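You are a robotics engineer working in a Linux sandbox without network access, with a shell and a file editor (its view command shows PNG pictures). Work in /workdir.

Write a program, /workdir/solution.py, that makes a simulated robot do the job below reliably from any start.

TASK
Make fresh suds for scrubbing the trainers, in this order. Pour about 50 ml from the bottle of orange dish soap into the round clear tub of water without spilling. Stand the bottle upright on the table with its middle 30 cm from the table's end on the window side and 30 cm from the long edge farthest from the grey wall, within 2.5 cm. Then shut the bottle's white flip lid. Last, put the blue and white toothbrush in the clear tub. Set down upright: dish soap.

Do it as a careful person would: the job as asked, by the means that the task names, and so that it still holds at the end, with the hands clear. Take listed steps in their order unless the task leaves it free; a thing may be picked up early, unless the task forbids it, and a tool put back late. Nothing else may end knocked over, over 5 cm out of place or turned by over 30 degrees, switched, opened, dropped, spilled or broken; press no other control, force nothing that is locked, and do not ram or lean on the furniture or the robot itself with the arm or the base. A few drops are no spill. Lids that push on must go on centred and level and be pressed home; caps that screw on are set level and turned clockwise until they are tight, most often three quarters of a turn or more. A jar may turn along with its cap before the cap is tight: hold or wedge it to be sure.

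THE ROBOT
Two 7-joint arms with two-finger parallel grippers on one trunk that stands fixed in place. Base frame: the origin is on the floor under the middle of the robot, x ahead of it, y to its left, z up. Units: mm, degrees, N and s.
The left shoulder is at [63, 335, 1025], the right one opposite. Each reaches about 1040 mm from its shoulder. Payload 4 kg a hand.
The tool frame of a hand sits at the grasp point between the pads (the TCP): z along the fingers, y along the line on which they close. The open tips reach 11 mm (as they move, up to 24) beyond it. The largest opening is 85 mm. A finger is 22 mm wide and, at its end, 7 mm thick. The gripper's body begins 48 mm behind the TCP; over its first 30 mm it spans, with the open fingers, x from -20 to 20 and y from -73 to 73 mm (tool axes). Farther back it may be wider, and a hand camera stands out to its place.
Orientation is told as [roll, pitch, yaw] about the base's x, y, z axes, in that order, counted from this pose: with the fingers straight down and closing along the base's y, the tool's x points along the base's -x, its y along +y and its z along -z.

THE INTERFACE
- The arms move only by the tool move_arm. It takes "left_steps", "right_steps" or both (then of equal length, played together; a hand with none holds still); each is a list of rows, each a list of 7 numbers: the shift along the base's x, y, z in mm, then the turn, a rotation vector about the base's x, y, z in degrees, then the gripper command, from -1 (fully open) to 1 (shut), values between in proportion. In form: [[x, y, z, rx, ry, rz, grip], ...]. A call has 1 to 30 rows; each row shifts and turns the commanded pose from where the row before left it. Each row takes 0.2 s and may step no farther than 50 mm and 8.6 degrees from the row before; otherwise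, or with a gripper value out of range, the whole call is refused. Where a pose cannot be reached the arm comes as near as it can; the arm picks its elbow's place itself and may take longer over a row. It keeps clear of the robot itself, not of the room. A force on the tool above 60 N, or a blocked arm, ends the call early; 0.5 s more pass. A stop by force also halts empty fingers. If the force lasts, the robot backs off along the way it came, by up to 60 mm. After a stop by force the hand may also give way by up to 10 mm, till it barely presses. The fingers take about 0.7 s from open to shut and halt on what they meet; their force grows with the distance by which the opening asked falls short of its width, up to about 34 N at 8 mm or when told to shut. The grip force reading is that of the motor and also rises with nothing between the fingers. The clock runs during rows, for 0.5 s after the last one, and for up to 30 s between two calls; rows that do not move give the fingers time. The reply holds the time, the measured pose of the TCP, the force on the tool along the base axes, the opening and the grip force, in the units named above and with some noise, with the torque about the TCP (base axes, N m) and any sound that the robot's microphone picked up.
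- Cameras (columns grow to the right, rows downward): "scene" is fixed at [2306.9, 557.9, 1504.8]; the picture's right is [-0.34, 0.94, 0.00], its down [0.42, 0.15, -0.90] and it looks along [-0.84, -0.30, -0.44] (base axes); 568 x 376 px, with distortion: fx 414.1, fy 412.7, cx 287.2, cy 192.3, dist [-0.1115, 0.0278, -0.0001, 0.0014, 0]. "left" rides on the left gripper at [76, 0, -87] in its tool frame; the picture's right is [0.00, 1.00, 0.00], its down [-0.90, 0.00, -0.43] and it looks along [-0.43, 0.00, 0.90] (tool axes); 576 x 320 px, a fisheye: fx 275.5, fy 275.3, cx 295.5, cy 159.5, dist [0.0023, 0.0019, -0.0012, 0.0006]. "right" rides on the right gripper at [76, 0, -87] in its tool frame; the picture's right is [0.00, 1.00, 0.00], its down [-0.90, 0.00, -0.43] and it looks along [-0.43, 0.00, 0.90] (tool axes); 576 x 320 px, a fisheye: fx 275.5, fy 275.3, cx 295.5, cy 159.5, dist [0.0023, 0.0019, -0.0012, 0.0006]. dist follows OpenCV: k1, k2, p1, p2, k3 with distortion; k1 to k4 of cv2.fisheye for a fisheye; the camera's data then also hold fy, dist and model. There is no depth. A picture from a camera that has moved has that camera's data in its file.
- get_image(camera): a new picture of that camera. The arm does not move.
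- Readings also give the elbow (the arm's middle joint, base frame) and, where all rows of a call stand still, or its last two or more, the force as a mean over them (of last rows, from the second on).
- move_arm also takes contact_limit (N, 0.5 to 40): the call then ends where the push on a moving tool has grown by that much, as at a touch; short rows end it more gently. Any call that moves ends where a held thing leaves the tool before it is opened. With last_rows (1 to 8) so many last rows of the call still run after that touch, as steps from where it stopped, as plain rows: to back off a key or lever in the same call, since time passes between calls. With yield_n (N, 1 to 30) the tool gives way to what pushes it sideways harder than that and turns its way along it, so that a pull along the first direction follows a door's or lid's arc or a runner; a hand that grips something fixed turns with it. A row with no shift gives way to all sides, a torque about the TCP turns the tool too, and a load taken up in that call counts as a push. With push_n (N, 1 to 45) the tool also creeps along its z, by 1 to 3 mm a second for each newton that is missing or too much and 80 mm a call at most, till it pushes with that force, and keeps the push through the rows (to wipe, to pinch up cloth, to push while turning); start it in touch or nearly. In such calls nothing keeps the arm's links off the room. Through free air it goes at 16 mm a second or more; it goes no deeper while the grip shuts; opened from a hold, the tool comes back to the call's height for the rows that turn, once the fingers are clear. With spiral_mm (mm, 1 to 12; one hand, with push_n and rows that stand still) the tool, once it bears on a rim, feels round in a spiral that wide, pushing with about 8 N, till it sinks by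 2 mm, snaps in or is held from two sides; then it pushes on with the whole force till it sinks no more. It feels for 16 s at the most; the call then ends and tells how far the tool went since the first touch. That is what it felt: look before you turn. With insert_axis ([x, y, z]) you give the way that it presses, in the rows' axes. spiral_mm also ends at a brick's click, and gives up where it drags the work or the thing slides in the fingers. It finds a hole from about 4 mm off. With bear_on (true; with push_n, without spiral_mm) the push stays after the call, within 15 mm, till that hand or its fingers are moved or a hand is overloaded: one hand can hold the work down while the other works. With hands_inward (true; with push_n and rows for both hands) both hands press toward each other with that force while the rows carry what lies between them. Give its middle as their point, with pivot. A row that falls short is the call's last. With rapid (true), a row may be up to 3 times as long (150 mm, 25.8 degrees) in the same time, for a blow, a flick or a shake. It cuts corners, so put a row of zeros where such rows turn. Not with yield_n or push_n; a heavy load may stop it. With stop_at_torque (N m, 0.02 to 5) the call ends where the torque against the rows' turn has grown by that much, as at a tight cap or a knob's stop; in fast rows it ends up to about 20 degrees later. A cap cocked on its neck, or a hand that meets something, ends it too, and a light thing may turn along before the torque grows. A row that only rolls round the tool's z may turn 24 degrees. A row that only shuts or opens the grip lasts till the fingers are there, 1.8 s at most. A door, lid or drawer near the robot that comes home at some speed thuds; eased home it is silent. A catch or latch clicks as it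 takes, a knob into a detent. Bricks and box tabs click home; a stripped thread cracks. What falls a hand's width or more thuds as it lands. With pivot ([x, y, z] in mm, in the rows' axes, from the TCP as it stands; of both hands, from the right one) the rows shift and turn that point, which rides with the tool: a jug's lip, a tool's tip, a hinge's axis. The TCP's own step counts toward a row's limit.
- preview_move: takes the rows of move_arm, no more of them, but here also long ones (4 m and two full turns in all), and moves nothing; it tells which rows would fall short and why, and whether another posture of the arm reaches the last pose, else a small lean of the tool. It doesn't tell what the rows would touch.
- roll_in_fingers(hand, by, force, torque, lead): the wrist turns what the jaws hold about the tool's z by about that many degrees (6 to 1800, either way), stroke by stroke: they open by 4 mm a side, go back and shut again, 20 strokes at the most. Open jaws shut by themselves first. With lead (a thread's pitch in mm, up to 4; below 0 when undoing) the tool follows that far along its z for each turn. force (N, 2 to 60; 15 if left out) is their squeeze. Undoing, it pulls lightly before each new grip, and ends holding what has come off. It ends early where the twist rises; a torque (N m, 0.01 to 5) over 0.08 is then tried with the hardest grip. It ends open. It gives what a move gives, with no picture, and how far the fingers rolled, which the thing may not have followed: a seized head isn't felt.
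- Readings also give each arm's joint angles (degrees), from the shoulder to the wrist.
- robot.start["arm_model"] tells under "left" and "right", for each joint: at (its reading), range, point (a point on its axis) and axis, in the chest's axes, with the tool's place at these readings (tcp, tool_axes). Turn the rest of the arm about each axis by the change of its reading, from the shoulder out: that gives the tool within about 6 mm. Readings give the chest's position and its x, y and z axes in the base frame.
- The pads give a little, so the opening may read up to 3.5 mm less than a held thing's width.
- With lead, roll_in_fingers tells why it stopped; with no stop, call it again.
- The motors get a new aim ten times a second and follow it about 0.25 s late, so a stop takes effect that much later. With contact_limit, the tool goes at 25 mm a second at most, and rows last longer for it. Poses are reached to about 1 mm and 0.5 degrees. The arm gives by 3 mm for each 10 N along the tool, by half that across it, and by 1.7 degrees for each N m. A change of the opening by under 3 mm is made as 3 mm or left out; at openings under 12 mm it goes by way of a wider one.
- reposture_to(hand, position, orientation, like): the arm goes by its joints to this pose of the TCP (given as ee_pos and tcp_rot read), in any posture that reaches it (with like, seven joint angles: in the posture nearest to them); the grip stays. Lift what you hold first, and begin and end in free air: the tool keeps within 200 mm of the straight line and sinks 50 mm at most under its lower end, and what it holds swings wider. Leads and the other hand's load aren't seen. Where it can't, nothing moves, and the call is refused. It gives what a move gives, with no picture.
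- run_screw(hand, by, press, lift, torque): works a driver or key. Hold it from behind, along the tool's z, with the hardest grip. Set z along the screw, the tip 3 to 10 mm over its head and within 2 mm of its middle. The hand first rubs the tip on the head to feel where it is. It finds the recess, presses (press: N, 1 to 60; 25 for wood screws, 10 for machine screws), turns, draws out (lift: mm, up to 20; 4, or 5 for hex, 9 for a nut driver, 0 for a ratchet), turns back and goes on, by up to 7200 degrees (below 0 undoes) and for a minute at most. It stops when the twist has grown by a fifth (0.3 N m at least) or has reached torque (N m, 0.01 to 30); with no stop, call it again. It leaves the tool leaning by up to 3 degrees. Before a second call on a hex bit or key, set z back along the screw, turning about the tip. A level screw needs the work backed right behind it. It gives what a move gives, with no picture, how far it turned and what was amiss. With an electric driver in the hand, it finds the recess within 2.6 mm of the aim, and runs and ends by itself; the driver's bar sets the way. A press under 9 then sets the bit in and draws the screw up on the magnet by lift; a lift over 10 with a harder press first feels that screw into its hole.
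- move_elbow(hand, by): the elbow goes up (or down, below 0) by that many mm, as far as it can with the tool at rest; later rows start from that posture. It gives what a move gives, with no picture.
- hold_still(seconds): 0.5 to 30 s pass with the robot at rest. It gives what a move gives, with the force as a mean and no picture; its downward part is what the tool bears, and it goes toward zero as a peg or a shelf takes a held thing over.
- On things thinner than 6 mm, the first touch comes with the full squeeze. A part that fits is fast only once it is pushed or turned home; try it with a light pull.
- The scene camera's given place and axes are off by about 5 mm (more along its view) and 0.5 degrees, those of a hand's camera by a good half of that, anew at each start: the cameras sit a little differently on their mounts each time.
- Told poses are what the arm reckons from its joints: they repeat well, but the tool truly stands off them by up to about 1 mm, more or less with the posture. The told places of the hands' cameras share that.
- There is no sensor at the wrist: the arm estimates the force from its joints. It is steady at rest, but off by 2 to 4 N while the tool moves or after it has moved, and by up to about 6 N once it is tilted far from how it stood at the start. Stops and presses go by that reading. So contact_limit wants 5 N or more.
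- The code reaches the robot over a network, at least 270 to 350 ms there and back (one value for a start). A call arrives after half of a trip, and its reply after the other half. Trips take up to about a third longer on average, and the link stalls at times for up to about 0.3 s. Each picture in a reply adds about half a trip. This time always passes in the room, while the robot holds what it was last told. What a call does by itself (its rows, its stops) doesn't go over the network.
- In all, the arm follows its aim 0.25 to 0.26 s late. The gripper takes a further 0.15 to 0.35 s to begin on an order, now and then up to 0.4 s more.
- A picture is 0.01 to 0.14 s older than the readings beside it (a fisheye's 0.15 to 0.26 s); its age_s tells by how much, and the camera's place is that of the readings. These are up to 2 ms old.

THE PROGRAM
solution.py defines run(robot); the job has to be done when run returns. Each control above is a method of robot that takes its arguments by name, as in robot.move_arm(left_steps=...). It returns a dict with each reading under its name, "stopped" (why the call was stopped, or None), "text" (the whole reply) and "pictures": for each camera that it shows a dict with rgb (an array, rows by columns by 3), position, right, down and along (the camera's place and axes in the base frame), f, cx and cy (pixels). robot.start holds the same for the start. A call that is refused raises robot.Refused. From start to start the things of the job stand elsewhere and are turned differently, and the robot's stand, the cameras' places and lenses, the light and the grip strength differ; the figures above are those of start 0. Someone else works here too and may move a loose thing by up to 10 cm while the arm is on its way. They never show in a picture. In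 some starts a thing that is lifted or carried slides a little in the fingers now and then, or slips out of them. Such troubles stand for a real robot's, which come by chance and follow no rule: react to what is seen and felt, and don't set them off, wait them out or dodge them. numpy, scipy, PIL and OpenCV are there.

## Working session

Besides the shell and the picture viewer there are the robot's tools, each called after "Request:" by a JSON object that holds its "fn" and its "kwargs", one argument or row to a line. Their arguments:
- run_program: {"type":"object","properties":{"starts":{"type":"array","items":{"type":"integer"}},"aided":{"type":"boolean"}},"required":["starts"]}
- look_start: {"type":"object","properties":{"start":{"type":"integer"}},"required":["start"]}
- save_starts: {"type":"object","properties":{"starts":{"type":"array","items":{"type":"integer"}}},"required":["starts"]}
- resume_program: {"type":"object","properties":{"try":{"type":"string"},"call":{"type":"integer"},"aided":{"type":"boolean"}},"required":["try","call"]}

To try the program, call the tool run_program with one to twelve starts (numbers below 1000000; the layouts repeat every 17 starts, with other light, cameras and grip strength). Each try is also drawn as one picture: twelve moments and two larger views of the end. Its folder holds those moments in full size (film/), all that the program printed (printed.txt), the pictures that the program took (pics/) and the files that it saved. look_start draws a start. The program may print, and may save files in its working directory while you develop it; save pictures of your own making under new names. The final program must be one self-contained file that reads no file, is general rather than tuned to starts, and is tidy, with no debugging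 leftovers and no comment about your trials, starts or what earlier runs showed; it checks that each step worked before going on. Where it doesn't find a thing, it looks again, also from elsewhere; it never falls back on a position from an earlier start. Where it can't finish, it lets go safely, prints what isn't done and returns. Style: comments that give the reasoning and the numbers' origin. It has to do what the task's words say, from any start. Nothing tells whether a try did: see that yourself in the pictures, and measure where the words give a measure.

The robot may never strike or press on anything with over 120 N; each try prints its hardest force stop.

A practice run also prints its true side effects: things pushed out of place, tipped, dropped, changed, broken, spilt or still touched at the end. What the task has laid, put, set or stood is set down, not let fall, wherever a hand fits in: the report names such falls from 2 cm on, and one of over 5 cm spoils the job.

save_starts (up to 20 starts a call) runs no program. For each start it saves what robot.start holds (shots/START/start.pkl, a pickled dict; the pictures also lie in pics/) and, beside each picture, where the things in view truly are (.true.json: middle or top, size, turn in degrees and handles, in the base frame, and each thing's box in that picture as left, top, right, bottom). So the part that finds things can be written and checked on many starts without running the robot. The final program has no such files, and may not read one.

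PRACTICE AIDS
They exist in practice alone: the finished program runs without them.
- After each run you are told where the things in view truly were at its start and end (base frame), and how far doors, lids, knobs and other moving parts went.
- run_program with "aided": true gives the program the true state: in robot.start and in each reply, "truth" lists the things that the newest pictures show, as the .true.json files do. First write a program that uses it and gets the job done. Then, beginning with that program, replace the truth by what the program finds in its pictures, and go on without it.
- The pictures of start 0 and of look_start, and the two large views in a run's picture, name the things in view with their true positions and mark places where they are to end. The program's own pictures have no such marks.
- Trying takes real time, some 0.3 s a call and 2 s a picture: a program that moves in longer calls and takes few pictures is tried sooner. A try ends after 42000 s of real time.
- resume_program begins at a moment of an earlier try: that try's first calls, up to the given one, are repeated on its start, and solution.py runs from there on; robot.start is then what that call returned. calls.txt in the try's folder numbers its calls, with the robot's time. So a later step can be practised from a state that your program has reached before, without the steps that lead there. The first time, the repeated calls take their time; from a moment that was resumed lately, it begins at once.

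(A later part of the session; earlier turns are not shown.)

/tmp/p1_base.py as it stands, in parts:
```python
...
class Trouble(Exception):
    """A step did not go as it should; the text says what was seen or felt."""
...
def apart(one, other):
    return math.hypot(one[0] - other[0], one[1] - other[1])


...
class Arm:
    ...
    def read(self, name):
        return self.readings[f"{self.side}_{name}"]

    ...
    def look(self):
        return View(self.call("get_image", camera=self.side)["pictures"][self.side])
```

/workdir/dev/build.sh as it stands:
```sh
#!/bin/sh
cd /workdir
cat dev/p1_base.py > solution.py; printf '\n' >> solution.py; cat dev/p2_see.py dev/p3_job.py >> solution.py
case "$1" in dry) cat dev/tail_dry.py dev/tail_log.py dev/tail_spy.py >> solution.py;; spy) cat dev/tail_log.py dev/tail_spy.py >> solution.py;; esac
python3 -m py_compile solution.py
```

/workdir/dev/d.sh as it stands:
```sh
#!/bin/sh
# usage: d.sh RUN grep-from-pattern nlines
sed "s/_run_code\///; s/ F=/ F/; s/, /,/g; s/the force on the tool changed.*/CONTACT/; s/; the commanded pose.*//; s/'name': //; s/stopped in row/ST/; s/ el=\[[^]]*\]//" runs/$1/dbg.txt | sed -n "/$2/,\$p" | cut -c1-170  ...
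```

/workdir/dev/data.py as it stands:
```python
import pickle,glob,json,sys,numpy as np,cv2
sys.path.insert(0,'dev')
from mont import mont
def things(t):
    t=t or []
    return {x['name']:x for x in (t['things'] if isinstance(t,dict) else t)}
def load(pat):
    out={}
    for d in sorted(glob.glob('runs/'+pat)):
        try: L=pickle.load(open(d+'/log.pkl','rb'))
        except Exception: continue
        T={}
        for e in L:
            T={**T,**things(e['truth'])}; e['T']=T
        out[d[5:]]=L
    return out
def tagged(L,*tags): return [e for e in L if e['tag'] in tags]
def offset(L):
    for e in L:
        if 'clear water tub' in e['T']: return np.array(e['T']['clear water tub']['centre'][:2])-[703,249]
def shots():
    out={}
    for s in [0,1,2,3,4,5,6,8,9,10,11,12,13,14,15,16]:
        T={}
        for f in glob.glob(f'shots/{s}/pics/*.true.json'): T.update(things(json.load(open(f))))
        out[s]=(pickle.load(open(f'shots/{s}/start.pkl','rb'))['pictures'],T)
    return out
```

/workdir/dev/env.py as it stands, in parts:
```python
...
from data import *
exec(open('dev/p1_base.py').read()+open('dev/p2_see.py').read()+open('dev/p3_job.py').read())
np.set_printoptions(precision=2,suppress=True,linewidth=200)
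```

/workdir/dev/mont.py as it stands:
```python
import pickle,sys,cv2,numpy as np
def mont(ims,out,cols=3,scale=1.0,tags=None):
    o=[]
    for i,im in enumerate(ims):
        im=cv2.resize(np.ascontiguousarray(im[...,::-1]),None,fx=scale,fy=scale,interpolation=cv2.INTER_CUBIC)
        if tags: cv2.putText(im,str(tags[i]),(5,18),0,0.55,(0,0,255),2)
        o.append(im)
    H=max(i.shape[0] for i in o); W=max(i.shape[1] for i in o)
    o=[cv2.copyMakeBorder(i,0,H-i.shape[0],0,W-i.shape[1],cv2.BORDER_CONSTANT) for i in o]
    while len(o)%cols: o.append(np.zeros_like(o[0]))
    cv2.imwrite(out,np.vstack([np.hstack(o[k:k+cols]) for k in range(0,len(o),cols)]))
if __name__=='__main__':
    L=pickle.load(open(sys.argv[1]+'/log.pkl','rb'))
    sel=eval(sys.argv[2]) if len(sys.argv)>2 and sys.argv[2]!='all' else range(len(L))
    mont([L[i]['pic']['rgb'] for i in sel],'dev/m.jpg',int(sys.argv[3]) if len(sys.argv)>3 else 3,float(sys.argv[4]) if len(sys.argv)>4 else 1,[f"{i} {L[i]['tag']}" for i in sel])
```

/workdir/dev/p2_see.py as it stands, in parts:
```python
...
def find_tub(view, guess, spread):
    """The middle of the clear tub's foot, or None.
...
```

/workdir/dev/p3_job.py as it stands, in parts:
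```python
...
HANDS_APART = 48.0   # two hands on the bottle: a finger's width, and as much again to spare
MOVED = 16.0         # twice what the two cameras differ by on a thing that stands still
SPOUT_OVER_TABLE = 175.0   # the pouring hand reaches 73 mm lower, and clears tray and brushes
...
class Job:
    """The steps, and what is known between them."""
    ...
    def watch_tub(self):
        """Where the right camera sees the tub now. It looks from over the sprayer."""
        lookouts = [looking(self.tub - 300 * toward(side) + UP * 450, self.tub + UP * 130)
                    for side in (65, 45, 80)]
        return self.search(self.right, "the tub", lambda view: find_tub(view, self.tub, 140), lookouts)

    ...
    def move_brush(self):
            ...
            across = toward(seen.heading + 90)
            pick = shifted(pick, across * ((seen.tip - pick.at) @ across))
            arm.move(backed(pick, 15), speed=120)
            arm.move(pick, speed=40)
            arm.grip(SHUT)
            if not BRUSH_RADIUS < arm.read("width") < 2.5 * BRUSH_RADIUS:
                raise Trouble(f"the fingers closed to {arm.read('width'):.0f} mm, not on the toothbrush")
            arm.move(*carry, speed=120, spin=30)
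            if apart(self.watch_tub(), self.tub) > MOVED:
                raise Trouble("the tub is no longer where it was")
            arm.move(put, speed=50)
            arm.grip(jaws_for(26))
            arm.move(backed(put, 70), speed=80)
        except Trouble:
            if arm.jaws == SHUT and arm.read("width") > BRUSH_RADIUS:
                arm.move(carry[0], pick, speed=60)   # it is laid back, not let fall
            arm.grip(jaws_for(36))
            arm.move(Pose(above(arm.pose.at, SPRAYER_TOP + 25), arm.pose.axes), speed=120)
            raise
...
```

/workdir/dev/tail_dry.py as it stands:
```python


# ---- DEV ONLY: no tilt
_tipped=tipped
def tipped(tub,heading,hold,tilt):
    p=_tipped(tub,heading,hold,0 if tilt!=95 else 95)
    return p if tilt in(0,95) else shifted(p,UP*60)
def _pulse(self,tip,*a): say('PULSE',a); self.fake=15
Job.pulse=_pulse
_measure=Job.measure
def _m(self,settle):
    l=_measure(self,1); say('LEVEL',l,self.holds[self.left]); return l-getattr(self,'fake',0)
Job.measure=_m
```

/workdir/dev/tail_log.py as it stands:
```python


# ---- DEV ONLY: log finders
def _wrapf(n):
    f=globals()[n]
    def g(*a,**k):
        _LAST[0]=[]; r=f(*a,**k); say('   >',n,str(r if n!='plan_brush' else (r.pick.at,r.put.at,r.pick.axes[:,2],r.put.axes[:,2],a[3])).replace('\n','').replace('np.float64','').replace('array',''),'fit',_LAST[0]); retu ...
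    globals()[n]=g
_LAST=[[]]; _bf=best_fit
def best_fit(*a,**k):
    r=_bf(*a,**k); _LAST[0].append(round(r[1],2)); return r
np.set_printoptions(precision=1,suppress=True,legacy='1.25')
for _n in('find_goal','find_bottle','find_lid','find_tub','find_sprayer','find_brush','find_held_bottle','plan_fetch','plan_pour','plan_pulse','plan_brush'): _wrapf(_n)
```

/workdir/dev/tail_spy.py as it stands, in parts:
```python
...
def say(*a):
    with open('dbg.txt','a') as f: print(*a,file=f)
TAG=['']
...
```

Request:
{"fn": "run_program", "kwargs": {
  "starts": [9,27,28,33,34,36,37,46],
  "aided": true
}}

```text
start 9: the program ran to its end; ended at 216 s after 91 calls; force stops 0; side effects: none; picture: runs/014_start9/film.png
truly, at the start (base frame, mm): dish soap bottle middle [599.0, 72.0, 843.0], turned -72.0 degrees; clear water tub middle [703.0, 349.0, 748.0], turned 180.0 degrees; shoe washing table top [997.0, 85.0, 720.0], turned 180.0 degrees; dish soap flip lid middle [606.0, 51.0, 987.0], turned to 88.0 degrees (shut 0.0, open 150.0); blue toothbrush middle [546.0, 356.0, 728.0], turned 127.0 degrees; water sprayer trigger middle [569.0, 248.0, 908.0], turned to -0.0 degrees (shut 0.0, open 24.0); clear water sprayer middle [576.0, 208.0, 837.0], turned -80.0 degrees; red brush pot middle [532.0, -68.0, 763.0], turned 180.0 degrees; green brush pot middle [632.0, -50.0, 763.0], turned 180.0 degrees
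truly, at the end (base frame, mm): dish soap bottle middle [791.0, -99.0, 843.0], turned -135.0 degrees; clear water tub middle [703.0, 349.0, 748.0], turned 180.0 degrees; shoe washing table top [997.0, 85.0, 720.0], turned 180.0 degrees; dish soap flip lid middle [791.0, -99.0, 973.0], turned to -0.0 degrees (shut 0.0, open 150.0); blue toothbrush middle [677.0, 332.0, 769.0], turned 29.0 degrees; water sprayer trigger middle [569.0, 248.0, 908.0], turned to -0.0 degrees (shut 0.0, open 24.0); green brush pot middle [632.0, -50.0, 763.0], turned 180.0 degrees; red brush pot middle [532.0, -68.0, 763.0], turned 180.0 degrees; clear water sprayer middle [576.0, 208.0, 837.0], turned -80.0 degrees; yellow soap tub middle [751.0, 169.0, 764.0], turned -163.0 degrees; beige shoelace middle [604.0, 439.0, 723.0]; beige shoelace middle [598.0, 444.0, 722.0]
truly, parts that move: dish soap flip lid turns from 0 (shut) to 150 (open) degrees: 88 at the start, -0 to 88.2 on the way, -0 at the end; water sprayer trigger turns from 0 (shut) to 24 (open) degrees: -0 at the start, -0 to -0 on the way, -0 at the end; white right trainer tongue turns from 0 (shut) to 150 (open) degrees: 150 at the start, 150 to 150 on the way, 150 at the end
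The level has sunk by 14.4 mm: 47 ml are poured.
Done: pouring the soap.
Done: standing the bottle.
Done: shutting the lid.
Done: putting the toothbrush in the tub.

start 27: the program ran to its end; ended at 209 s after 89 calls; force stops 0; side effects: none; picture: runs/014_start27/film.png
truly, at the start (base frame, mm): dish soap bottle middle [783.0, -76.0, 843.0], turned -72.0 degrees; clear water tub middle [753.0, 249.0, 748.0], turned 180.0 degrees; shoe washing table top [1047.0, -15.0, 720.0], turned 180.0 degrees; dish soap flip lid middle [790.0, -97.0, 987.0], turned to 88.0 degrees (shut 0.0, open 150.0); blue toothbrush middle [626.0, 210.0, 728.0], turned -52.0 degrees; water sprayer trigger middle [619.0, 148.0, 908.0], turned to -0.0 degrees (shut 0.0, open 24.0)
truly, at the end (base frame, mm): dish soap bottle middle [847.0, -198.0, 843.0], turned -134.0 degrees; clear water tub middle [753.0, 249.0, 748.0], turned 180.0 degrees; shoe washing table top [1047.0, -15.0, 720.0], turned 180.0 degrees; dish soap flip lid middle [847.0, -198.0, 973.0], turned to -0.0 degrees (shut 0.0, open 150.0); blue toothbrush middle [761.0, 279.0, 769.0], turned -104.0 degrees; water sprayer trigger middle [619.0, 148.0, 908.0], turned to -0.0 degrees (shut 0.0, open 24.0); green brush pot middle [682.0, -150.0, 763.0], turned 180.0 degrees; red brush pot middle [582.0, -168.0, 763.0], turned 180.0 degrees; clear water sprayer middle [626.0, 108.0, 837.0], turned -80.0 degrees; yellow soap tub middle [801.0, 69.0, 764.0], turned -163.0 degrees; beige shoelace middle [654.0, 339.0, 723.0]; beige shoelace middle [648.0, 344.0, 722.0]
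truly, parts that move: dish soap flip lid turns from 0 (shut) to 150 (open) degrees: 88 at the start, -0 to 88.2 on the way, -0 at the end; water sprayer trigger turns from 0 (shut) to 24 (open) degrees: -0 at the start, -0 to -0 on the way, -0 at the end; white right trainer tongue turns from 0 (shut) to 150 (open) degrees: 150 at the start, 150 to 150 on the way, 150 at the end
The level has sunk by 14.7 mm: 48 ml are poured.
Done: pouring the soap.
Done: standing the bottle.
Done: shutting the lid.
Done: putting the toothbrush in the tub.

start 28: the program ran to its end; ended at 207 s after 89 calls; force stops 0; side effects: none; picture: runs/014_start28/film.png
truly, at the start (base frame, mm): dish soap bottle middle [599.0, -19.0, 843.0], turned -72.0 degrees; clear water tub middle [703.0, 249.0, 748.0], turned 180.0 degrees; shoe washing table top [997.0, -15.0, 720.0], turned 180.0 degrees; dish soap flip lid middle [606.0, -40.0, 987.0], turned to 88.0 degrees (shut 0.0, open 150.0); blue toothbrush middle [576.0, 210.0, 728.0], turned -52.0 degrees; water sprayer trigger middle [569.0, 148.0, 908.0], turned to -0.0 degrees (shut 0.0, open 24.0); clear water sprayer middle [576.0, 108.0, 837.0], turned -80.0 degrees; red brush pot middle [532.0, -168.0, 763.0], turned 180.0 degrees
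truly, at the end (base frame, mm): dish soap bottle middle [800.0, -197.0, 843.0], turned -135.0 degrees; clear water tub middle [703.0, 249.0, 748.0], turned 180.0 degrees; shoe washing table top [997.0, -15.0, 720.0], turned 180.0 degrees; dish soap flip lid middle [800.0, -197.0, 973.0], turned to -0.0 degrees (shut 0.0, open 150.0); blue toothbrush middle [685.0, 275.0, 769.0], turned -59.0 degrees; water sprayer trigger middle [569.0, 148.0, 908.0], turned to -0.0 degrees (shut 0.0, open 24.0); green brush pot middle [632.0, -150.0, 763.0], turned 180.0 degrees; red brush pot middle [532.0, -168.0, 763.0], turned 180.0 degrees; clear water sprayer middle [576.0, 108.0, 837.0], turned -80.0 degrees; yellow soap tub middle [751.0, 69.0, 764.0], turned -163.0 degrees; beige shoelace middle [604.0, 339.0, 723.0]; beige shoelace middle [598.0, 344.0, 722.0]
truly, parts that move: dish soap flip lid turns from 0 (shut) to 150 (open) degrees: 88 at the start, -0 to 88.2 on the way, -0 at the end; water sprayer trigger turns from 0 (shut) to 24 (open) degrees: -0 at the start, -0 to -0 on the way, -0 at the end; white right trainer tongue turns from 0 (shut) to 150 (open) degrees: 150 at the start, 150 to 150 on the way, 150 at the end
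The level has sunk by 15.5 mm: 51 ml are poured.
Done: pouring the soap.
Done: standing the bottle.
Done: shutting the lid.
Done: putting the toothbrush in the tub.

start 33: the program ran to its end; ended at 210 s after 91 calls; force stops 0; side effects: none; picture: runs/014_start33/film.png
truly, at the start (base frame, mm): dish soap bottle middle [661.0, -76.0, 843.0], turned -72.0 degrees; clear water tub middle [753.0, 199.0, 748.0], turned 180.0 degrees; shoe washing table top [1047.0, -65.0, 720.0], turned 180.0 degrees; dish soap flip lid middle [668.0, -97.0, 987.0], turned to 88.0 degrees (shut 0.0, open 150.0); blue toothbrush middle [608.0, 222.0, 730.0], turned -94.0 degrees; water sprayer trigger middle [619.0, 98.0, 908.0], turned to -0.0 degrees (shut 0.0, open 24.0); clear water sprayer middle [626.0, 58.0, 837.0], turned -80.0 degrees
truly, at the end (base frame, mm): dish soap bottle middle [839.0, -251.0, 843.0], turned -135.0 degrees; clear water tub middle [753.0, 199.0, 748.0], turned 180.0 degrees; shoe washing table top [1047.0, -65.0, 720.0], turned 180.0 degrees; dish soap flip lid middle [839.0, -251.0, 973.0], turned to -0.0 degrees (shut 0.0, open 150.0); blue toothbrush middle [758.0, 231.0, 769.0], turned -104.0 degrees; green brush pot middle [682.0, -200.0, 763.0], turned 180.0 degrees; red brush pot middle [582.0, -218.0, 763.0], turned 180.0 degrees; water sprayer trigger middle [619.0, 98.0, 908.0], turned to -0.0 degrees (shut 0.0, open 24.0); clear water sprayer middle [626.0, 58.0, 837.0], turned -80.0 degrees; yellow soap tub middle [801.0, 19.0, 764.0], turned -163.0 degrees; beige shoelace middle [649.0, 290.0, 723.0]; beige shoelace middle [647.0, 296.0, 722.0]
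truly, parts that move: dish soap flip lid turns from 0 (shut) to 150 (open) degrees: 88 at the start, -0 to 88.1 on the way, -0 at the end; water sprayer trigger turns from 0 (shut) to 24 (open) degrees: -0 at the start, -0 to -0 on the way, -0 at the end; white right trainer tongue turns from 0 (shut) to 150 (open) degrees: 150 at the start, 150 to 150 on the way, 150 at the end
The level has sunk by 15.0 mm: 49 ml are poured.
Done: pouring the soap.
Done: standing the bottle.
Done: shutting the lid.
Done: putting the toothbrush in the tub.

start 34: the program ran to its end; ended at 209 s after 91 calls; force stops 0; side effects: none; picture: runs/014_start34/film.png
truly, at the start (base frame, mm): dish soap bottle middle [612.0, -36.0, 843.0], turned -72.0 degrees; clear water tub middle [703.0, 249.0, 748.0], turned 180.0 degrees; shoe washing table top [997.0, -15.0, 720.0], turned 180.0 degrees; dish soap flip lid middle [619.0, -57.0, 987.0], turned to 88.0 degrees (shut 0.0, open 150.0); blue toothbrush middle [576.0, 210.0, 728.0], turned -52.0 degrees; red brush pot middle [532.0, -168.0, 763.0], turned 180.0 degrees; water sprayer trigger middle [569.0, 148.0, 908.0], turned to -0.0 degrees (shut 0.0, open 24.0); clear water sprayer middle [576.0, 108.0, 837.0], turned -80.0 degrees; green brush pot middle [632.0, -150.0, 763.0], turned 180.0 degrees
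truly, at the end (base frame, mm): dish soap bottle middle [792.0, -198.0, 843.0], turned -137.0 degrees; clear water tub middle [703.0, 249.0, 748.0], turned 180.0 degrees; shoe washing table top [997.0, -15.0, 720.0], turned 180.0 degrees; dish soap flip lid middle [792.0, -198.0, 973.0], turned to -0.0 degrees (shut 0.0, open 150.0); blue toothbrush middle [685.0, 275.0, 769.0], turned -61.0 degrees; water sprayer trigger middle [569.0, 148.0, 908.0], turned to -0.0 degrees (shut 0.0, open 24.0); green brush pot middle [632.0, -150.0, 763.0], turned 180.0 degrees; red brush pot middle [532.0, -168.0, 763.0], turned 180.0 degrees; clear water sprayer middle [576.0, 108.0, 837.0], turned -80.0 degrees; yellow soap tub middle [751.0, 69.0, 764.0], turned -163.0 degrees; beige shoelace middle [604.0, 339.0, 723.0]; beige shoelace middle [598.0, 344.0, 722.0]
truly, parts that move: dish soap flip lid turns from 0 (shut) to 150 (open) degrees: 88 at the start, -0 to 88.1 on the way, -0 at the end; water sprayer trigger turns from 0 (shut) to 24 (open) degrees: -0 at the start, -0 to -0 on the way, -0 at the end; white right trainer tongue turns from 0 (shut) to 150 (open) degrees: 150 at the start, 150 to 150 on the way, 150 at the end
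The level has sunk by 14.9 mm: 49 ml are poured.
Done: pouring the soap.
Done: standing the bottle.
Done: shutting the lid.
Done: putting the toothbrush in the tub.

start 36: the program ran to its end; ended at 273 s after 113 calls; force stops 0; side effects: none; picture: runs/014_start36/film.png
truly, at the start (base frame, mm): dish soap bottle middle [653.0, 90.0, 843.0], turned -72.0 degrees; clear water tub middle [753.0, 349.0, 748.0], turned 180.0 degrees; shoe washing table top [1047.0, 85.0, 720.0], turned 180.0 degrees; dish soap flip lid middle [660.0, 69.0, 987.0], turned to 88.0 degrees (shut 0.0, open 150.0); blue toothbrush middle [602.0, 368.0, 729.0], turned 111.0 degrees; water sprayer trigger middle [619.0, 248.0, 908.0], turned to -0.0 degrees (shut 0.0, open 24.0)
truly, at the end (base frame, mm): dish soap bottle middle [844.0, -102.0, 843.0], turned -133.0 degrees; clear water tub middle [754.0, 350.0, 748.0], turned -178.0 degrees; shoe washing table top [1047.0, 85.0, 720.0], turned 180.0 degrees; dish soap flip lid middle [844.0, -102.0, 973.0], turned to -0.0 degrees (shut 0.0, open 150.0); blue toothbrush middle [774.0, 375.0, 769.0], turned -123.0 degrees; water sprayer trigger middle [619.0, 248.0, 908.0], turned to -0.0 degrees (shut 0.0, open 24.0); green brush pot middle [682.0, -50.0, 763.0], turned 180.0 degrees; red brush pot middle [582.0, -68.0, 763.0], turned 180.0 degrees; clear water sprayer middle [626.0, 208.0, 837.0], turned -80.0 degrees; yellow soap tub middle [801.0, 169.0, 764.0], turned -163.0 degrees; beige shoelace middle [654.0, 439.0, 723.0]; beige shoelace middle [649.0, 445.0, 722.0]
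truly, parts that move: dish soap flip lid turns from 0 (shut) to 150 (open) degrees: 88 at the start, -0 to 88.2 on the way, -0 at the end; water sprayer trigger turns from 0 (shut) to 24 (open) degrees: -0 at the start, -0 to -0 on the way, -0 at the end; white right trainer tongue turns from 0 (shut) to 150 (open) degrees: 150 at the start, 150 to 150 on the way, 150 at the end; white left trainer tongue turns from 0 (shut) to 150 (open) degrees: 45.8 at the start, 45.8 to 45.8 on the way, 45.8 at the end
The level has sunk by 14.7 mm: 48 ml are poured.
Done: pouring the soap.
Once more: the right hand ended 2 mm off its aim (stopped in row 7 (right hand): the held thing left the tool; the commanded pose is now the measured one).
Done: standing the bottle.
Done: shutting the lid.
Done: putting the toothbrush in the tub.

start 37: the program ran to its end; ended at 216 s after 89 calls; force stops 0; side effects: none; picture: runs/014_start37/film.png
truly, at the start (base frame, mm): dish soap bottle middle [633.0, 23.0, 843.0], turned -72.0 degrees; clear water tub middle [803.0, 299.0, 748.0], turned 180.0 degrees; shoe washing table top [1097.0, 35.0, 720.0], turned 180.0 degrees; dish soap flip lid middle [640.0, 2.0, 987.0], turned to 88.0 degrees (shut 0.0, open 150.0); blue toothbrush middle [656.0, 460.0, 728.0], turned 41.0 degrees; water sprayer trigger middle [669.0, 198.0, 908.0], turned to -0.0 degrees (shut 0.0, open 24.0); clear water sprayer middle [676.0, 158.0, 837.0], turned -80.0 degrees
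truly, at the end (base frame, mm): dish soap bottle middle [896.0, -144.0, 843.0], turned -136.0 degrees; clear water tub middle [803.0, 299.0, 748.0], turned 180.0 degrees; shoe washing table top [1097.0, 35.0, 720.0], turned 180.0 degrees; dish soap flip lid middle [896.0, -144.0, 973.0], turned to -0.0 degrees (shut 0.0, open 150.0); blue toothbrush middle [787.0, 326.0, 769.0], turned -62.0 degrees; green brush pot middle [732.0, -100.0, 763.0], turned 180.0 degrees; water sprayer trigger middle [669.0, 198.0, 908.0], turned to -0.0 degrees (shut 0.0, open 24.0); red brush pot middle [632.0, -118.0, 763.0], turned 180.0 degrees; clear water sprayer middle [676.0, 158.0, 837.0], turned -80.0 degrees; yellow soap tub middle [851.0, 119.0, 764.0], turned -163.0 degrees; beige shoelace middle [704.0, 389.0, 723.0]; beige shoelace middle [699.0, 394.0, 722.0]
truly, parts that move: dish soap flip lid turns from 0 (shut) to 150 (open) degrees: 88 at the start, -0 to 88.2 on the way, -0 at the end; water sprayer trigger turns from 0 (shut) to 24 (open) degrees: -0 at the start, -0 to -0 on the way, -0 at the end; white right trainer tongue turns from 0 (shut) to 150 (open) degrees: 150 at the start, 150 to 150 on the way, 150 at the end
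The level has sunk by 15.6 mm: 51 ml are poured.
Done: pouring the soap.
Done: standing the bottle.
Done: shutting the lid.
Done: putting the toothbrush in the tub.

start 46: the program ran to its end; ended at 214 s after 91 calls; force stops 0; side effects: none; picture: runs/014_start46/film.png
truly, at the start (base frame, mm): dish soap bottle middle [610.0, -117.0, 843.0], turned -72.0 degrees; clear water tub middle [703.0, 149.0, 748.0], turned 180.0 degrees; shoe washing table top [997.0, -115.0, 720.0], turned 180.0 degrees; dish soap flip lid middle [617.0, -138.0, 987.0], turned to 88.0 degrees (shut 0.0, open 150.0); blue toothbrush middle [567.0, 343.0, 728.0], turned 13.0 degrees; water sprayer trigger middle [569.0, 48.0, 908.0], turned to -0.0 degrees (shut 0.0, open 24.0); clear water sprayer middle [576.0, 8.0, 837.0], turned -80.0 degrees
truly, at the end (base frame, mm): dish soap bottle middle [794.0, -301.0, 843.0], turned -138.0 degrees; clear water tub middle [703.0, 149.0, 748.0], turned -180.0 degrees; shoe washing table top [997.0, -115.0, 720.0], turned 180.0 degrees; dish soap flip lid middle [794.0, -301.0, 973.0], turned to -0.0 degrees (shut 0.0, open 150.0); blue toothbrush middle [697.0, 180.0, 769.0], turned -90.0 degrees; green brush pot middle [632.0, -250.0, 763.0], turned 180.0 degrees; red brush pot middle [532.0, -268.0, 763.0], turned 180.0 degrees; water sprayer trigger middle [569.0, 48.0, 908.0], turned to -0.0 degrees (shut 0.0, open 24.0); clear water sprayer middle [576.0, 8.0, 837.0], turned -80.0 degrees; yellow soap tub middle [751.0, -31.0, 764.0], turned -163.0 degrees; beige shoelace middle [598.0, 244.0, 722.0]; beige shoelace middle [604.0, 239.0, 723.0]
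truly, parts that move: dish soap flip lid turns from 0 (shut) to 150 (open) degrees: 88 at the start, -0 to 88.2 on the way, -0 at the end; water sprayer trigger turns from 0 (shut) to 24 (open) degrees: -0 at the start, -0 to -0 on the way, -0 at the end; white right trainer tongue turns from 0 (shut) to 150 (open) degrees: 150 at the start, 150 to 150 on the way, 150 at the end
The level has sunk by 14.7 mm: 48 ml are poured.
Done: pouring the soap.
Done: standing the bottle.
Done: shutting the lid.
Done: putting the toothbrush in the tub.
```

```bash
cd /workdir; sh dev/d.sh 014_start36 'take_bottle_back' 42 | sed 's/ q=.*\]//; s/stand_bottle\///' | cut -c1-170; grep -h "find_held" runs/014*/dbg.txt | sed 's/\([0-9]\.[0-9]\)[0-9]*/\1/g' | paste - - | cut -c1-200; grep -h find_tub runs/014*/dbg.txt | sed 's/.*fit//' | paste - - - - -; python3 - <<'E'
import sys; sys.path.insert(0,'dev')
from data import *
D=load('014*')
ims=[];tags=[]
for n in ('014_start9','014_start28','014_start36'):
    L=D[n]
    for i,e in enumerate(L):
        if 'measure' in e['tag'] or ('watch_tub' in e['tag'] and 'move_brush' in e['tag']): ims.append(e['pic']['rgb']); tags.append(f'{n[-2:]} {i}')
mont(ims,'dev/m.jpg',3,0.8,tags)
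E
```

```text
#41 [188] t=98.8 take_bottle_back/move 8 right p=[500.7,-200.1,1155.6] F[2.1,-1.3,-0.2]  w=85.1  
#42 [196] t=102.4 take_bottle_back/pass_bottle/move 12 left p=[479.2,5.7,1113.0] F[-1.8,4.1,-4.3]  w=54.0  
#43 [199] t=104.0 take_bottle_back/pass_bottle/move 3 right p=[488.0,-97.0,1176.8] F[3.4,-0.1,-1.9]  w=85.1  
#44 [204] t=106.4 take_bottle_back/pass_bottle/move 8 right p=[480.6,-4.7,1160.5] F[4.5,-2.1,0.2]  w=85.1  
#45 [209] t=108.6 take_bottle_back/pass_bottle/grip 1 right p=[480.6,-4.8,1161.0] F[3.9,-1.6,-0.6] [4.14,-1.9,-0.44] w=54.0  
#46 [213] t=110.5 take_bottle_back/pass_bottle/let_go/grip 1 left p=[479.1,5.1,1112.7] F[-2.8,4.5,-0.6] [-2.66,4.33,-1.72] w=85.1  
#47 [220] t=113.7 take_bottle_back/pass_bottle/let_go/move 8 left p=[470.9,102.1,1128.2] F[-2.2,3.3,-0.5]  w=85.1  
#48 [223] t=115.2 take_bottle_back/move 3 left p=[479.8,200.9,1135.0] F[-3.0,3.6,-0.6]  w=85.1  
#49 [235] t=120.9 set_down/move 20 right p=[844.8,-101.6,922.4] F[-0.7,-1.6,-1.6]  w=54.0  
#50 [243] t=124.7 set_down/touch_down/feel 24 right p=[844.6,-101.2,890.9] F[-1.1,-2.5,0.1]  w=54.0 ST 15 (right hand): CONTACT
#51 [247] t=126.3 set_down/touch_down/feel 13 right p=[844.7,-100.7,890.8] F[-0.7,-2.0,0.0]  w=54.0 ST 4 (right hand): CONTACT
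#52 [251] t=128.8 set_down/let_go/grip 1 right p=[844.6,-101.3,890.2] F[-0.7,-3.0,0.0] [-1.16,-2.54,0.22] w=85.1  
#53 [254] t=131.1 set_down/let_go/move 7 right p=[775.2,-171.0,907.0] F[2.6,-0.7,0.2]  w=85.1  
#54 [257] t=134.0 look_at_bottle/search/move 9 right p=[685.3,-99.1,1010.8] F[-1.4,-1.3,-0.4]  w=85.1  
#55 [259] PIC 13 right look_at_bottle/search/look
   > find_bottle Bottle(foot=([859.3,-91. ,720. ]),heading=44.410140556526265,level=113.38533369459635) fit [0.83,0.78]
#56 [261] t=136.2 fetch_bottle/look_at_bottle/search/move 1 right p=[696.5,-88.3,1010.6] F[-1.0,-0.8,2.7]  w=85.1  
#57 [262] PIC 14 right retry/fetch_bottle/look_at_bottle/search/look
   > find_bottle Bottle(foot=([859.1,-91.9,720. ]),heading=44.618390388480755,level=113.3471881738786) fit [0.83,0.78]
   > plan_fetch (44.61839038848075,Hold(height=150.0,deep=-4.0,askew=0,dip=10.0)) fit []
#58 [266] t=140.0 retry/fetch_bottle/move 9 right p=[792.3,-158.0,896.3] F[1.3,-1.6,-0.5]  w=85.1  
#59 [267] PIC 15 right retry/fetch_bottle/look
   > find_bottle Bottle(foot=([852.3,-93.6,720. ]),heading=44.68997386849754,level=120.32175281177966) fit [0.68,0.76]
#60 [272] t=143.9 retry/fetch_bottle/move 10 right p=[854.7,-92.0,869.9] F[0.8,-3.4,-0.9]  w=85.1  
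#61 [276] t=146.2 retry/fetch_bottle/grip 1 right p=[854.3,-91.7,869.6] F[0.8,-3.3,-1.0] [0.7,-3.33,-1.03] w=54.0  
#62 [318] t=148.7 retry/fetch_bottle/move 7 right p=[854.3,-92.3,968.1] F[0.9,-2.8,1.4]  w=33.6 ST 7 (right hand): the held thing
#63 [328] t=150.7 retry/fetch_bottle/let_go/grip 1 right p=[854.4,-92.4,967.6] F[0.4,-3.0,-0.2] [0.48,-2.89,-0.05] w=85.1  
#64 [330] t=153.2 retry/fetch_bottle/let_go/move 8 right p=[784.5,-162.2,985.7] F[0.2,-1.3,2.4]  w=85.1  
#65 [334] t=156.0 fetch_bottle/look_at_bottle/search/move 9 right p=[696.2,-90.9,1010.7] F[-0.1,-0.2,1.7]  w=85.1  
#66 [335] PIC 16 right retry/fetch_bottle/look_at_bottle/search/look
   > find_bottle Bottle(foot=([ 871.7,-100.3, 720. ]),heading=40.09751133312449,level=113.75908516789454) fit [0.83,0.78]
   > plan_fetch (40.09751133312449,Hold(height=150.0,deep=-4.0,askew=0,dip=10.0)) fit []
#67 [340] t=159.8 retry/fetch_bottle/move 8 right p=[800.4,-159.9,895.1] F[-0.5,-2.0,1.2]  w=85.1  
#68 [341] PIC 17 right retry/fetch_bottle/look
   > find_bottle Bottle(foot=([ 863.7,-103.2, 720. ]),heading=39.6330138754644,level=121.55187332496051) fit [0.68,0.72]
#69 [345] t=163.5 retry/fetch_bottle/move 9 right p=[866.9,-99.8,870.5] F[0.8,-1.1,0.3]  w=85.1  
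#70 [349] t=165.7 retry/fetch_bottle/grip 1 right p=[866.8,-99.9,870.2] F[1.7,-0.8,0.4] [1.23,-0.97,0.48] w=54.3  
#71 [354] t=168.0 retry/fetch_bottle/move 7 right p=[866.7,-100.7,969.8] F[-0.5,-0.3,-3.9]  w=54.3  
#72 [359] t=170.6 retry/fetch_bottle/move 7 right p=[867.1,-101.1,1155.1] F[1.2,-2.9,-3.9]  w=54.3  
#73 [365] t=173.5 set_down/move 9 right p=[844.7,-102.8,915.3] F[1.6,-1.4,-1.8]  w=54.3  
#74 [374] t=178.1 set_down/touch_down/feel 24 right p=[844.9,-102.0,870.5] F[1.2,-3.1,-1.4]  w=54.3 ST 19 (right hand): CONTACT
#75 [376] t=179.6 set_down/touch_down/feel 9 right p=[844.9,-102.1,870.5] F[1.4,-3.1,-0.6]  w=54.3 ST 3 (right hand): CONTACT
   > find_held_bottle (([ 649.1,  127.6, 1056.4]), -3.5, 109.6) fit [0.5]	   > find_held_bottle (([ 638. ,  130.5, 1064.5]), 0.7, 109.9) fit [0.5]
   > find_held_bottle (([ 643.1,  129.2, 1060. ]), -2.7, 111.3) fit [0.5]	   > find_held_bottle (([ 642.9,  129.2, 1057.7]), 1.1, 110.7) fit [0.4]
   > find_held_bottle (([ 638.4,  130.4, 1061.7]), -1.9, 95.0) fit [0.5]	   > find_held_bottle (([ 642. ,  129.5, 1060.8]), -1.6, 95.0) fit [0.5]
   > find_held_bottle (([ 645.8,  128.5, 1064.1]), -1.9, 95.7) fit [0.5]	   > find_held_bottle (([ 638.7,  130.3, 1065.2]), 0.4, 95.8) fit [0.5]
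   > find_held_bottle (([ 638.9,  130.3, 1060.5]), 1.4, 115.1) fit [0.5]	   > find_held_bottle (([ 640.4,  129.9, 1062.9]), -0.7, 115.3) fit [0.6]
   > find_held_bottle (([ 641.3,  129.7, 1061.6]), -0.3, 113.7) fit [0.5]	   > find_held_bottle (([ 639.6,  130.1, 1065.1]), -0.2, 113.1) fit [0.5]
   > find_held_bottle (([ 641. ,  129.7, 1061.3]), -0.6, 88.4) fit [0.6]	   > find_held_bottle (([ 639.9,  130. , 1064.8]), -0.0, 88.7) fit [0.6]
   > find_held_bottle (([ 644.8,  128.7, 1065.9]), -1.6, 106.7) fit [0.5]	   > find_held_bottle (([ 641. ,  129.7, 1064.2]), -0.5, 107.3) fit [0.5]
 [0.87]	 [0.54]	 [0.54]	 [0.87]	 [0.51]
 [0.63]	 [0.54]	 [0.57]	 [0.63]	 [0.56]
 [0.67]	 [0.6]	 [0.62]	 [0.67]	 [0.65]
 [0.74]	 [0.55]	 [0.56]	 [0.72]	 [0.52]
 [0.73]	 [0.56]	 [0.57]	 [0.75]	 [0.57]
 [0.83]	 [0.62]	 [0.63]	 [0.82]	 [0.62]
 [0.71]	 [0.6]	 [0.6]	 [0.67]	 [0.62]
 [0.79]	 [0.56]	 [0.56]	 [0.8]	 [0.37]
 [0.39]				
```

View /workdir/dev/m.jpg

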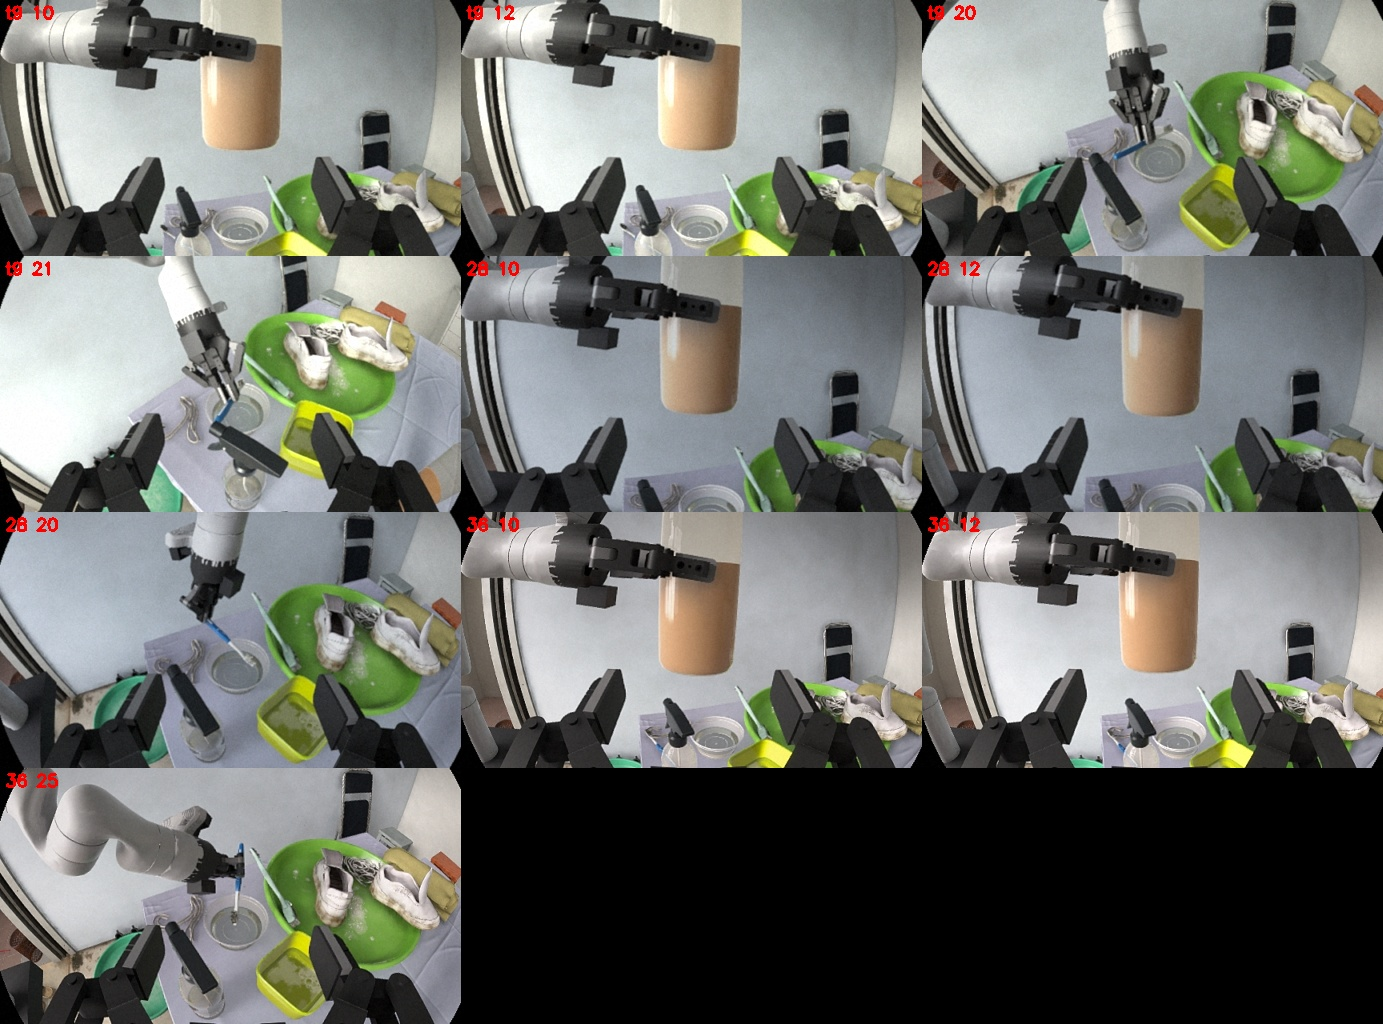

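```bash
cd /workdir && grep -h -B1 -A1 "fit \[0.3[0-9]\]" runs/014_start9/dbg.txt | cut -c1-120; python3 - <<'E'
s=open('dev/p3_job.py').read()
def rep(a,b):
    global s
    assert s.count(a)==1,(s.count(a),a)
    s=s.replace(a,b)
rep('''            if apart(self.watch_tub(), self.tub) > MOVED:
                raise Trouble("the tub is no longer where it was")
''','''            # A tub that can't be made out now is hidden by the hand, and so still under it.
            tub = find_tub(self.right.look(), self.tub, 140)
            if tub is not None and apart(tub, self.tub) > MOVED:
                raise Trouble("the tub is no longer where it was")
''')
rep("MOVED = 16.0         # twice what","MOVED = 24.0         # three times what")
open('dev/p3_job.py','w').write(s)
E
ls runs/007_start12 runs/006_start12; cut -c1-160 runs/007_start12/printed.txt | tail -40; ls runs/007_start12/dbg.txt
```

```text
#81 [343] PIC 20 right retry/move_brush/watch_tub/search/look
   > find_tub None fit [0.37]
#82 [347] t=199.5 move_brush/watch_tub/search/move 3 right p=[526.4, 174.9, 1068.4] F=[-1.4, 2.0, -0.1]  w=85.2 q=[38, 2
#83 [349] PIC 21 right retry/move_brush/watch_tub/search/look
   > find_tub [703.4 348.8 720. ] fit [0.39]
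#84 [355] t=203.1 put_brush/retry/move_brush/move 10 left p=[666.9, 339.6, 789.2] F=[0.3, -0.6, 1.2]  w=11.2 q=[-24, 69,
runs/006_start12:
calls.txt
dbg.txt
film
film.png
log.pkl
pics
printed.txt
solution.py

runs/007_start12:
calls.txt
dbg.txt
film
film.png
log.pkl
pics
printed.txt
solution.py
runs/007_start12/dbg.txt
```

```bash
cd /workdir && cut -c1-150 runs/007_start12/dbg.txt | sed -n 14,70p; python3 dev/mont.py runs/007_start12 all 5 0.5
```

```text
   truth dish soap bottle {'centre': [796.0, 86.0, 1050.0], 'yaw': -125.0, 'tilt': 0}
moved 145.8 94.19641795175146
W 94 147.1 -3.45 94.2
W 94 148.5 -3.17 94.2
W 94 149.8 -2.95 94.2
W 94 151.1 -2.8 94.2
W 94 152.4 -2.68 94.2
W 94 153.7 -2.58 94.2
W 94 155.1 -2.58 94.2
W 94 156.4 -2.59 94.2
   truth dish soap bottle {'centre': [813.0, 75.0, 951.0], 'yaw': -126.0, 'tilt': 94}
   truth dish soap flip lid {'centre': [683.0, 139.0, 945.0], 'axis': [0.08, 0.25, 0.96], 'pivot': [700.0, 132.0, 946.0], 'now': 88.1}
back 158.3
W up 191.7 -2.52 0.1
   truth dish soap bottle {'centre': [796.0, 86.0, 1048.0], 'yaw': -125.0, 'tilt': 0}
moved 201.1 99.43811814651484
W 99 202.4 -3.11 99.44
W 99 203.7 -2.73 99.44
W 99 205.0 -2.49 99.44
W 99 206.4 -2.31 99.44
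W 99 207.7 -2.2 99.44
W 99 209.0 -2.14 99.44
W 99 210.3 -2.15 99.44
W 99 211.6 -2.14 99.44
   truth dish soap bottle {'centre': [812.0, 74.0, 952.0], 'yaw': -127.0, 'tilt': 100}
   truth dish soap flip lid {'centre': [683.0, 138.0, 934.0], 'axis': [0.01, 0.3, 0.95], 'pivot': [700.0, 131.0, 936.0], 'now': 88.1}
back 213.8
W up 247.1 -2.56 0.22
   truth dish soap bottle {'centre': [796.0, 86.0, 1048.0], 'yaw': -125.0, 'tilt': 0}
```

View /workdir/dev/m.jpg

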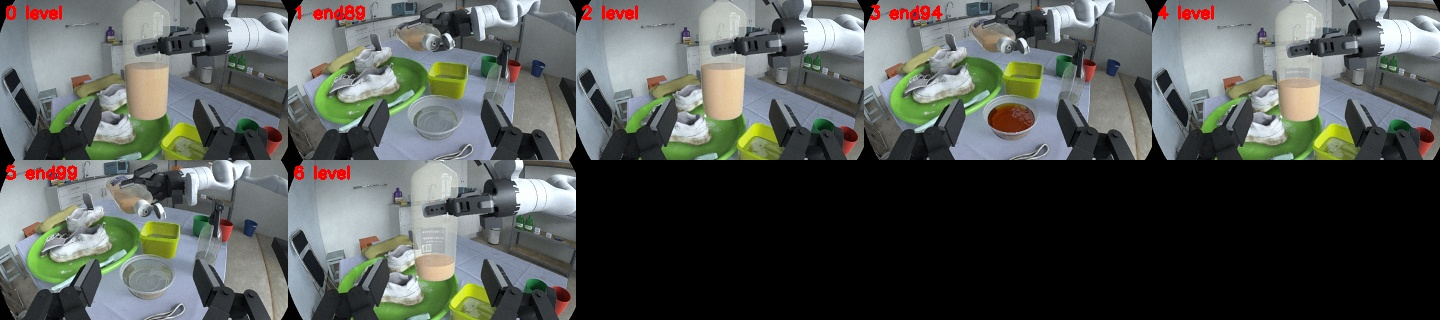

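```bash
cd /workdir && cat > dev/tail_pour.py <<'E'


# ---- DEV ONLY: pictures round the pulse
_pulse0=Job.pulse
def _pl(self,tip,*a):
    say('PULSE',a,self.holds[self.left]); _pulse0(self,tip,*a); TAG[0]='afterpulse'; self.right.look()
Job.pulse=_pl
_measure0=Job.measure
def _ms(self,settle):
    if settle>5:
        l=_measure0(self,8); say('LEVEL8',l); l=_measure0(self,5); say('LEVEL17',l); settle=5
    l=_measure0(self,settle); say('LEVEL',l,self.holds[self.left]); return l
Job.measure=_ms
E
sed -i 's#spy) cat dev/tail_log.py#spy) cat dev/tail_pour.py dev/tail_log.py#' dev/build.sh; sh dev/build.sh spy
```

```text
(no output)
```

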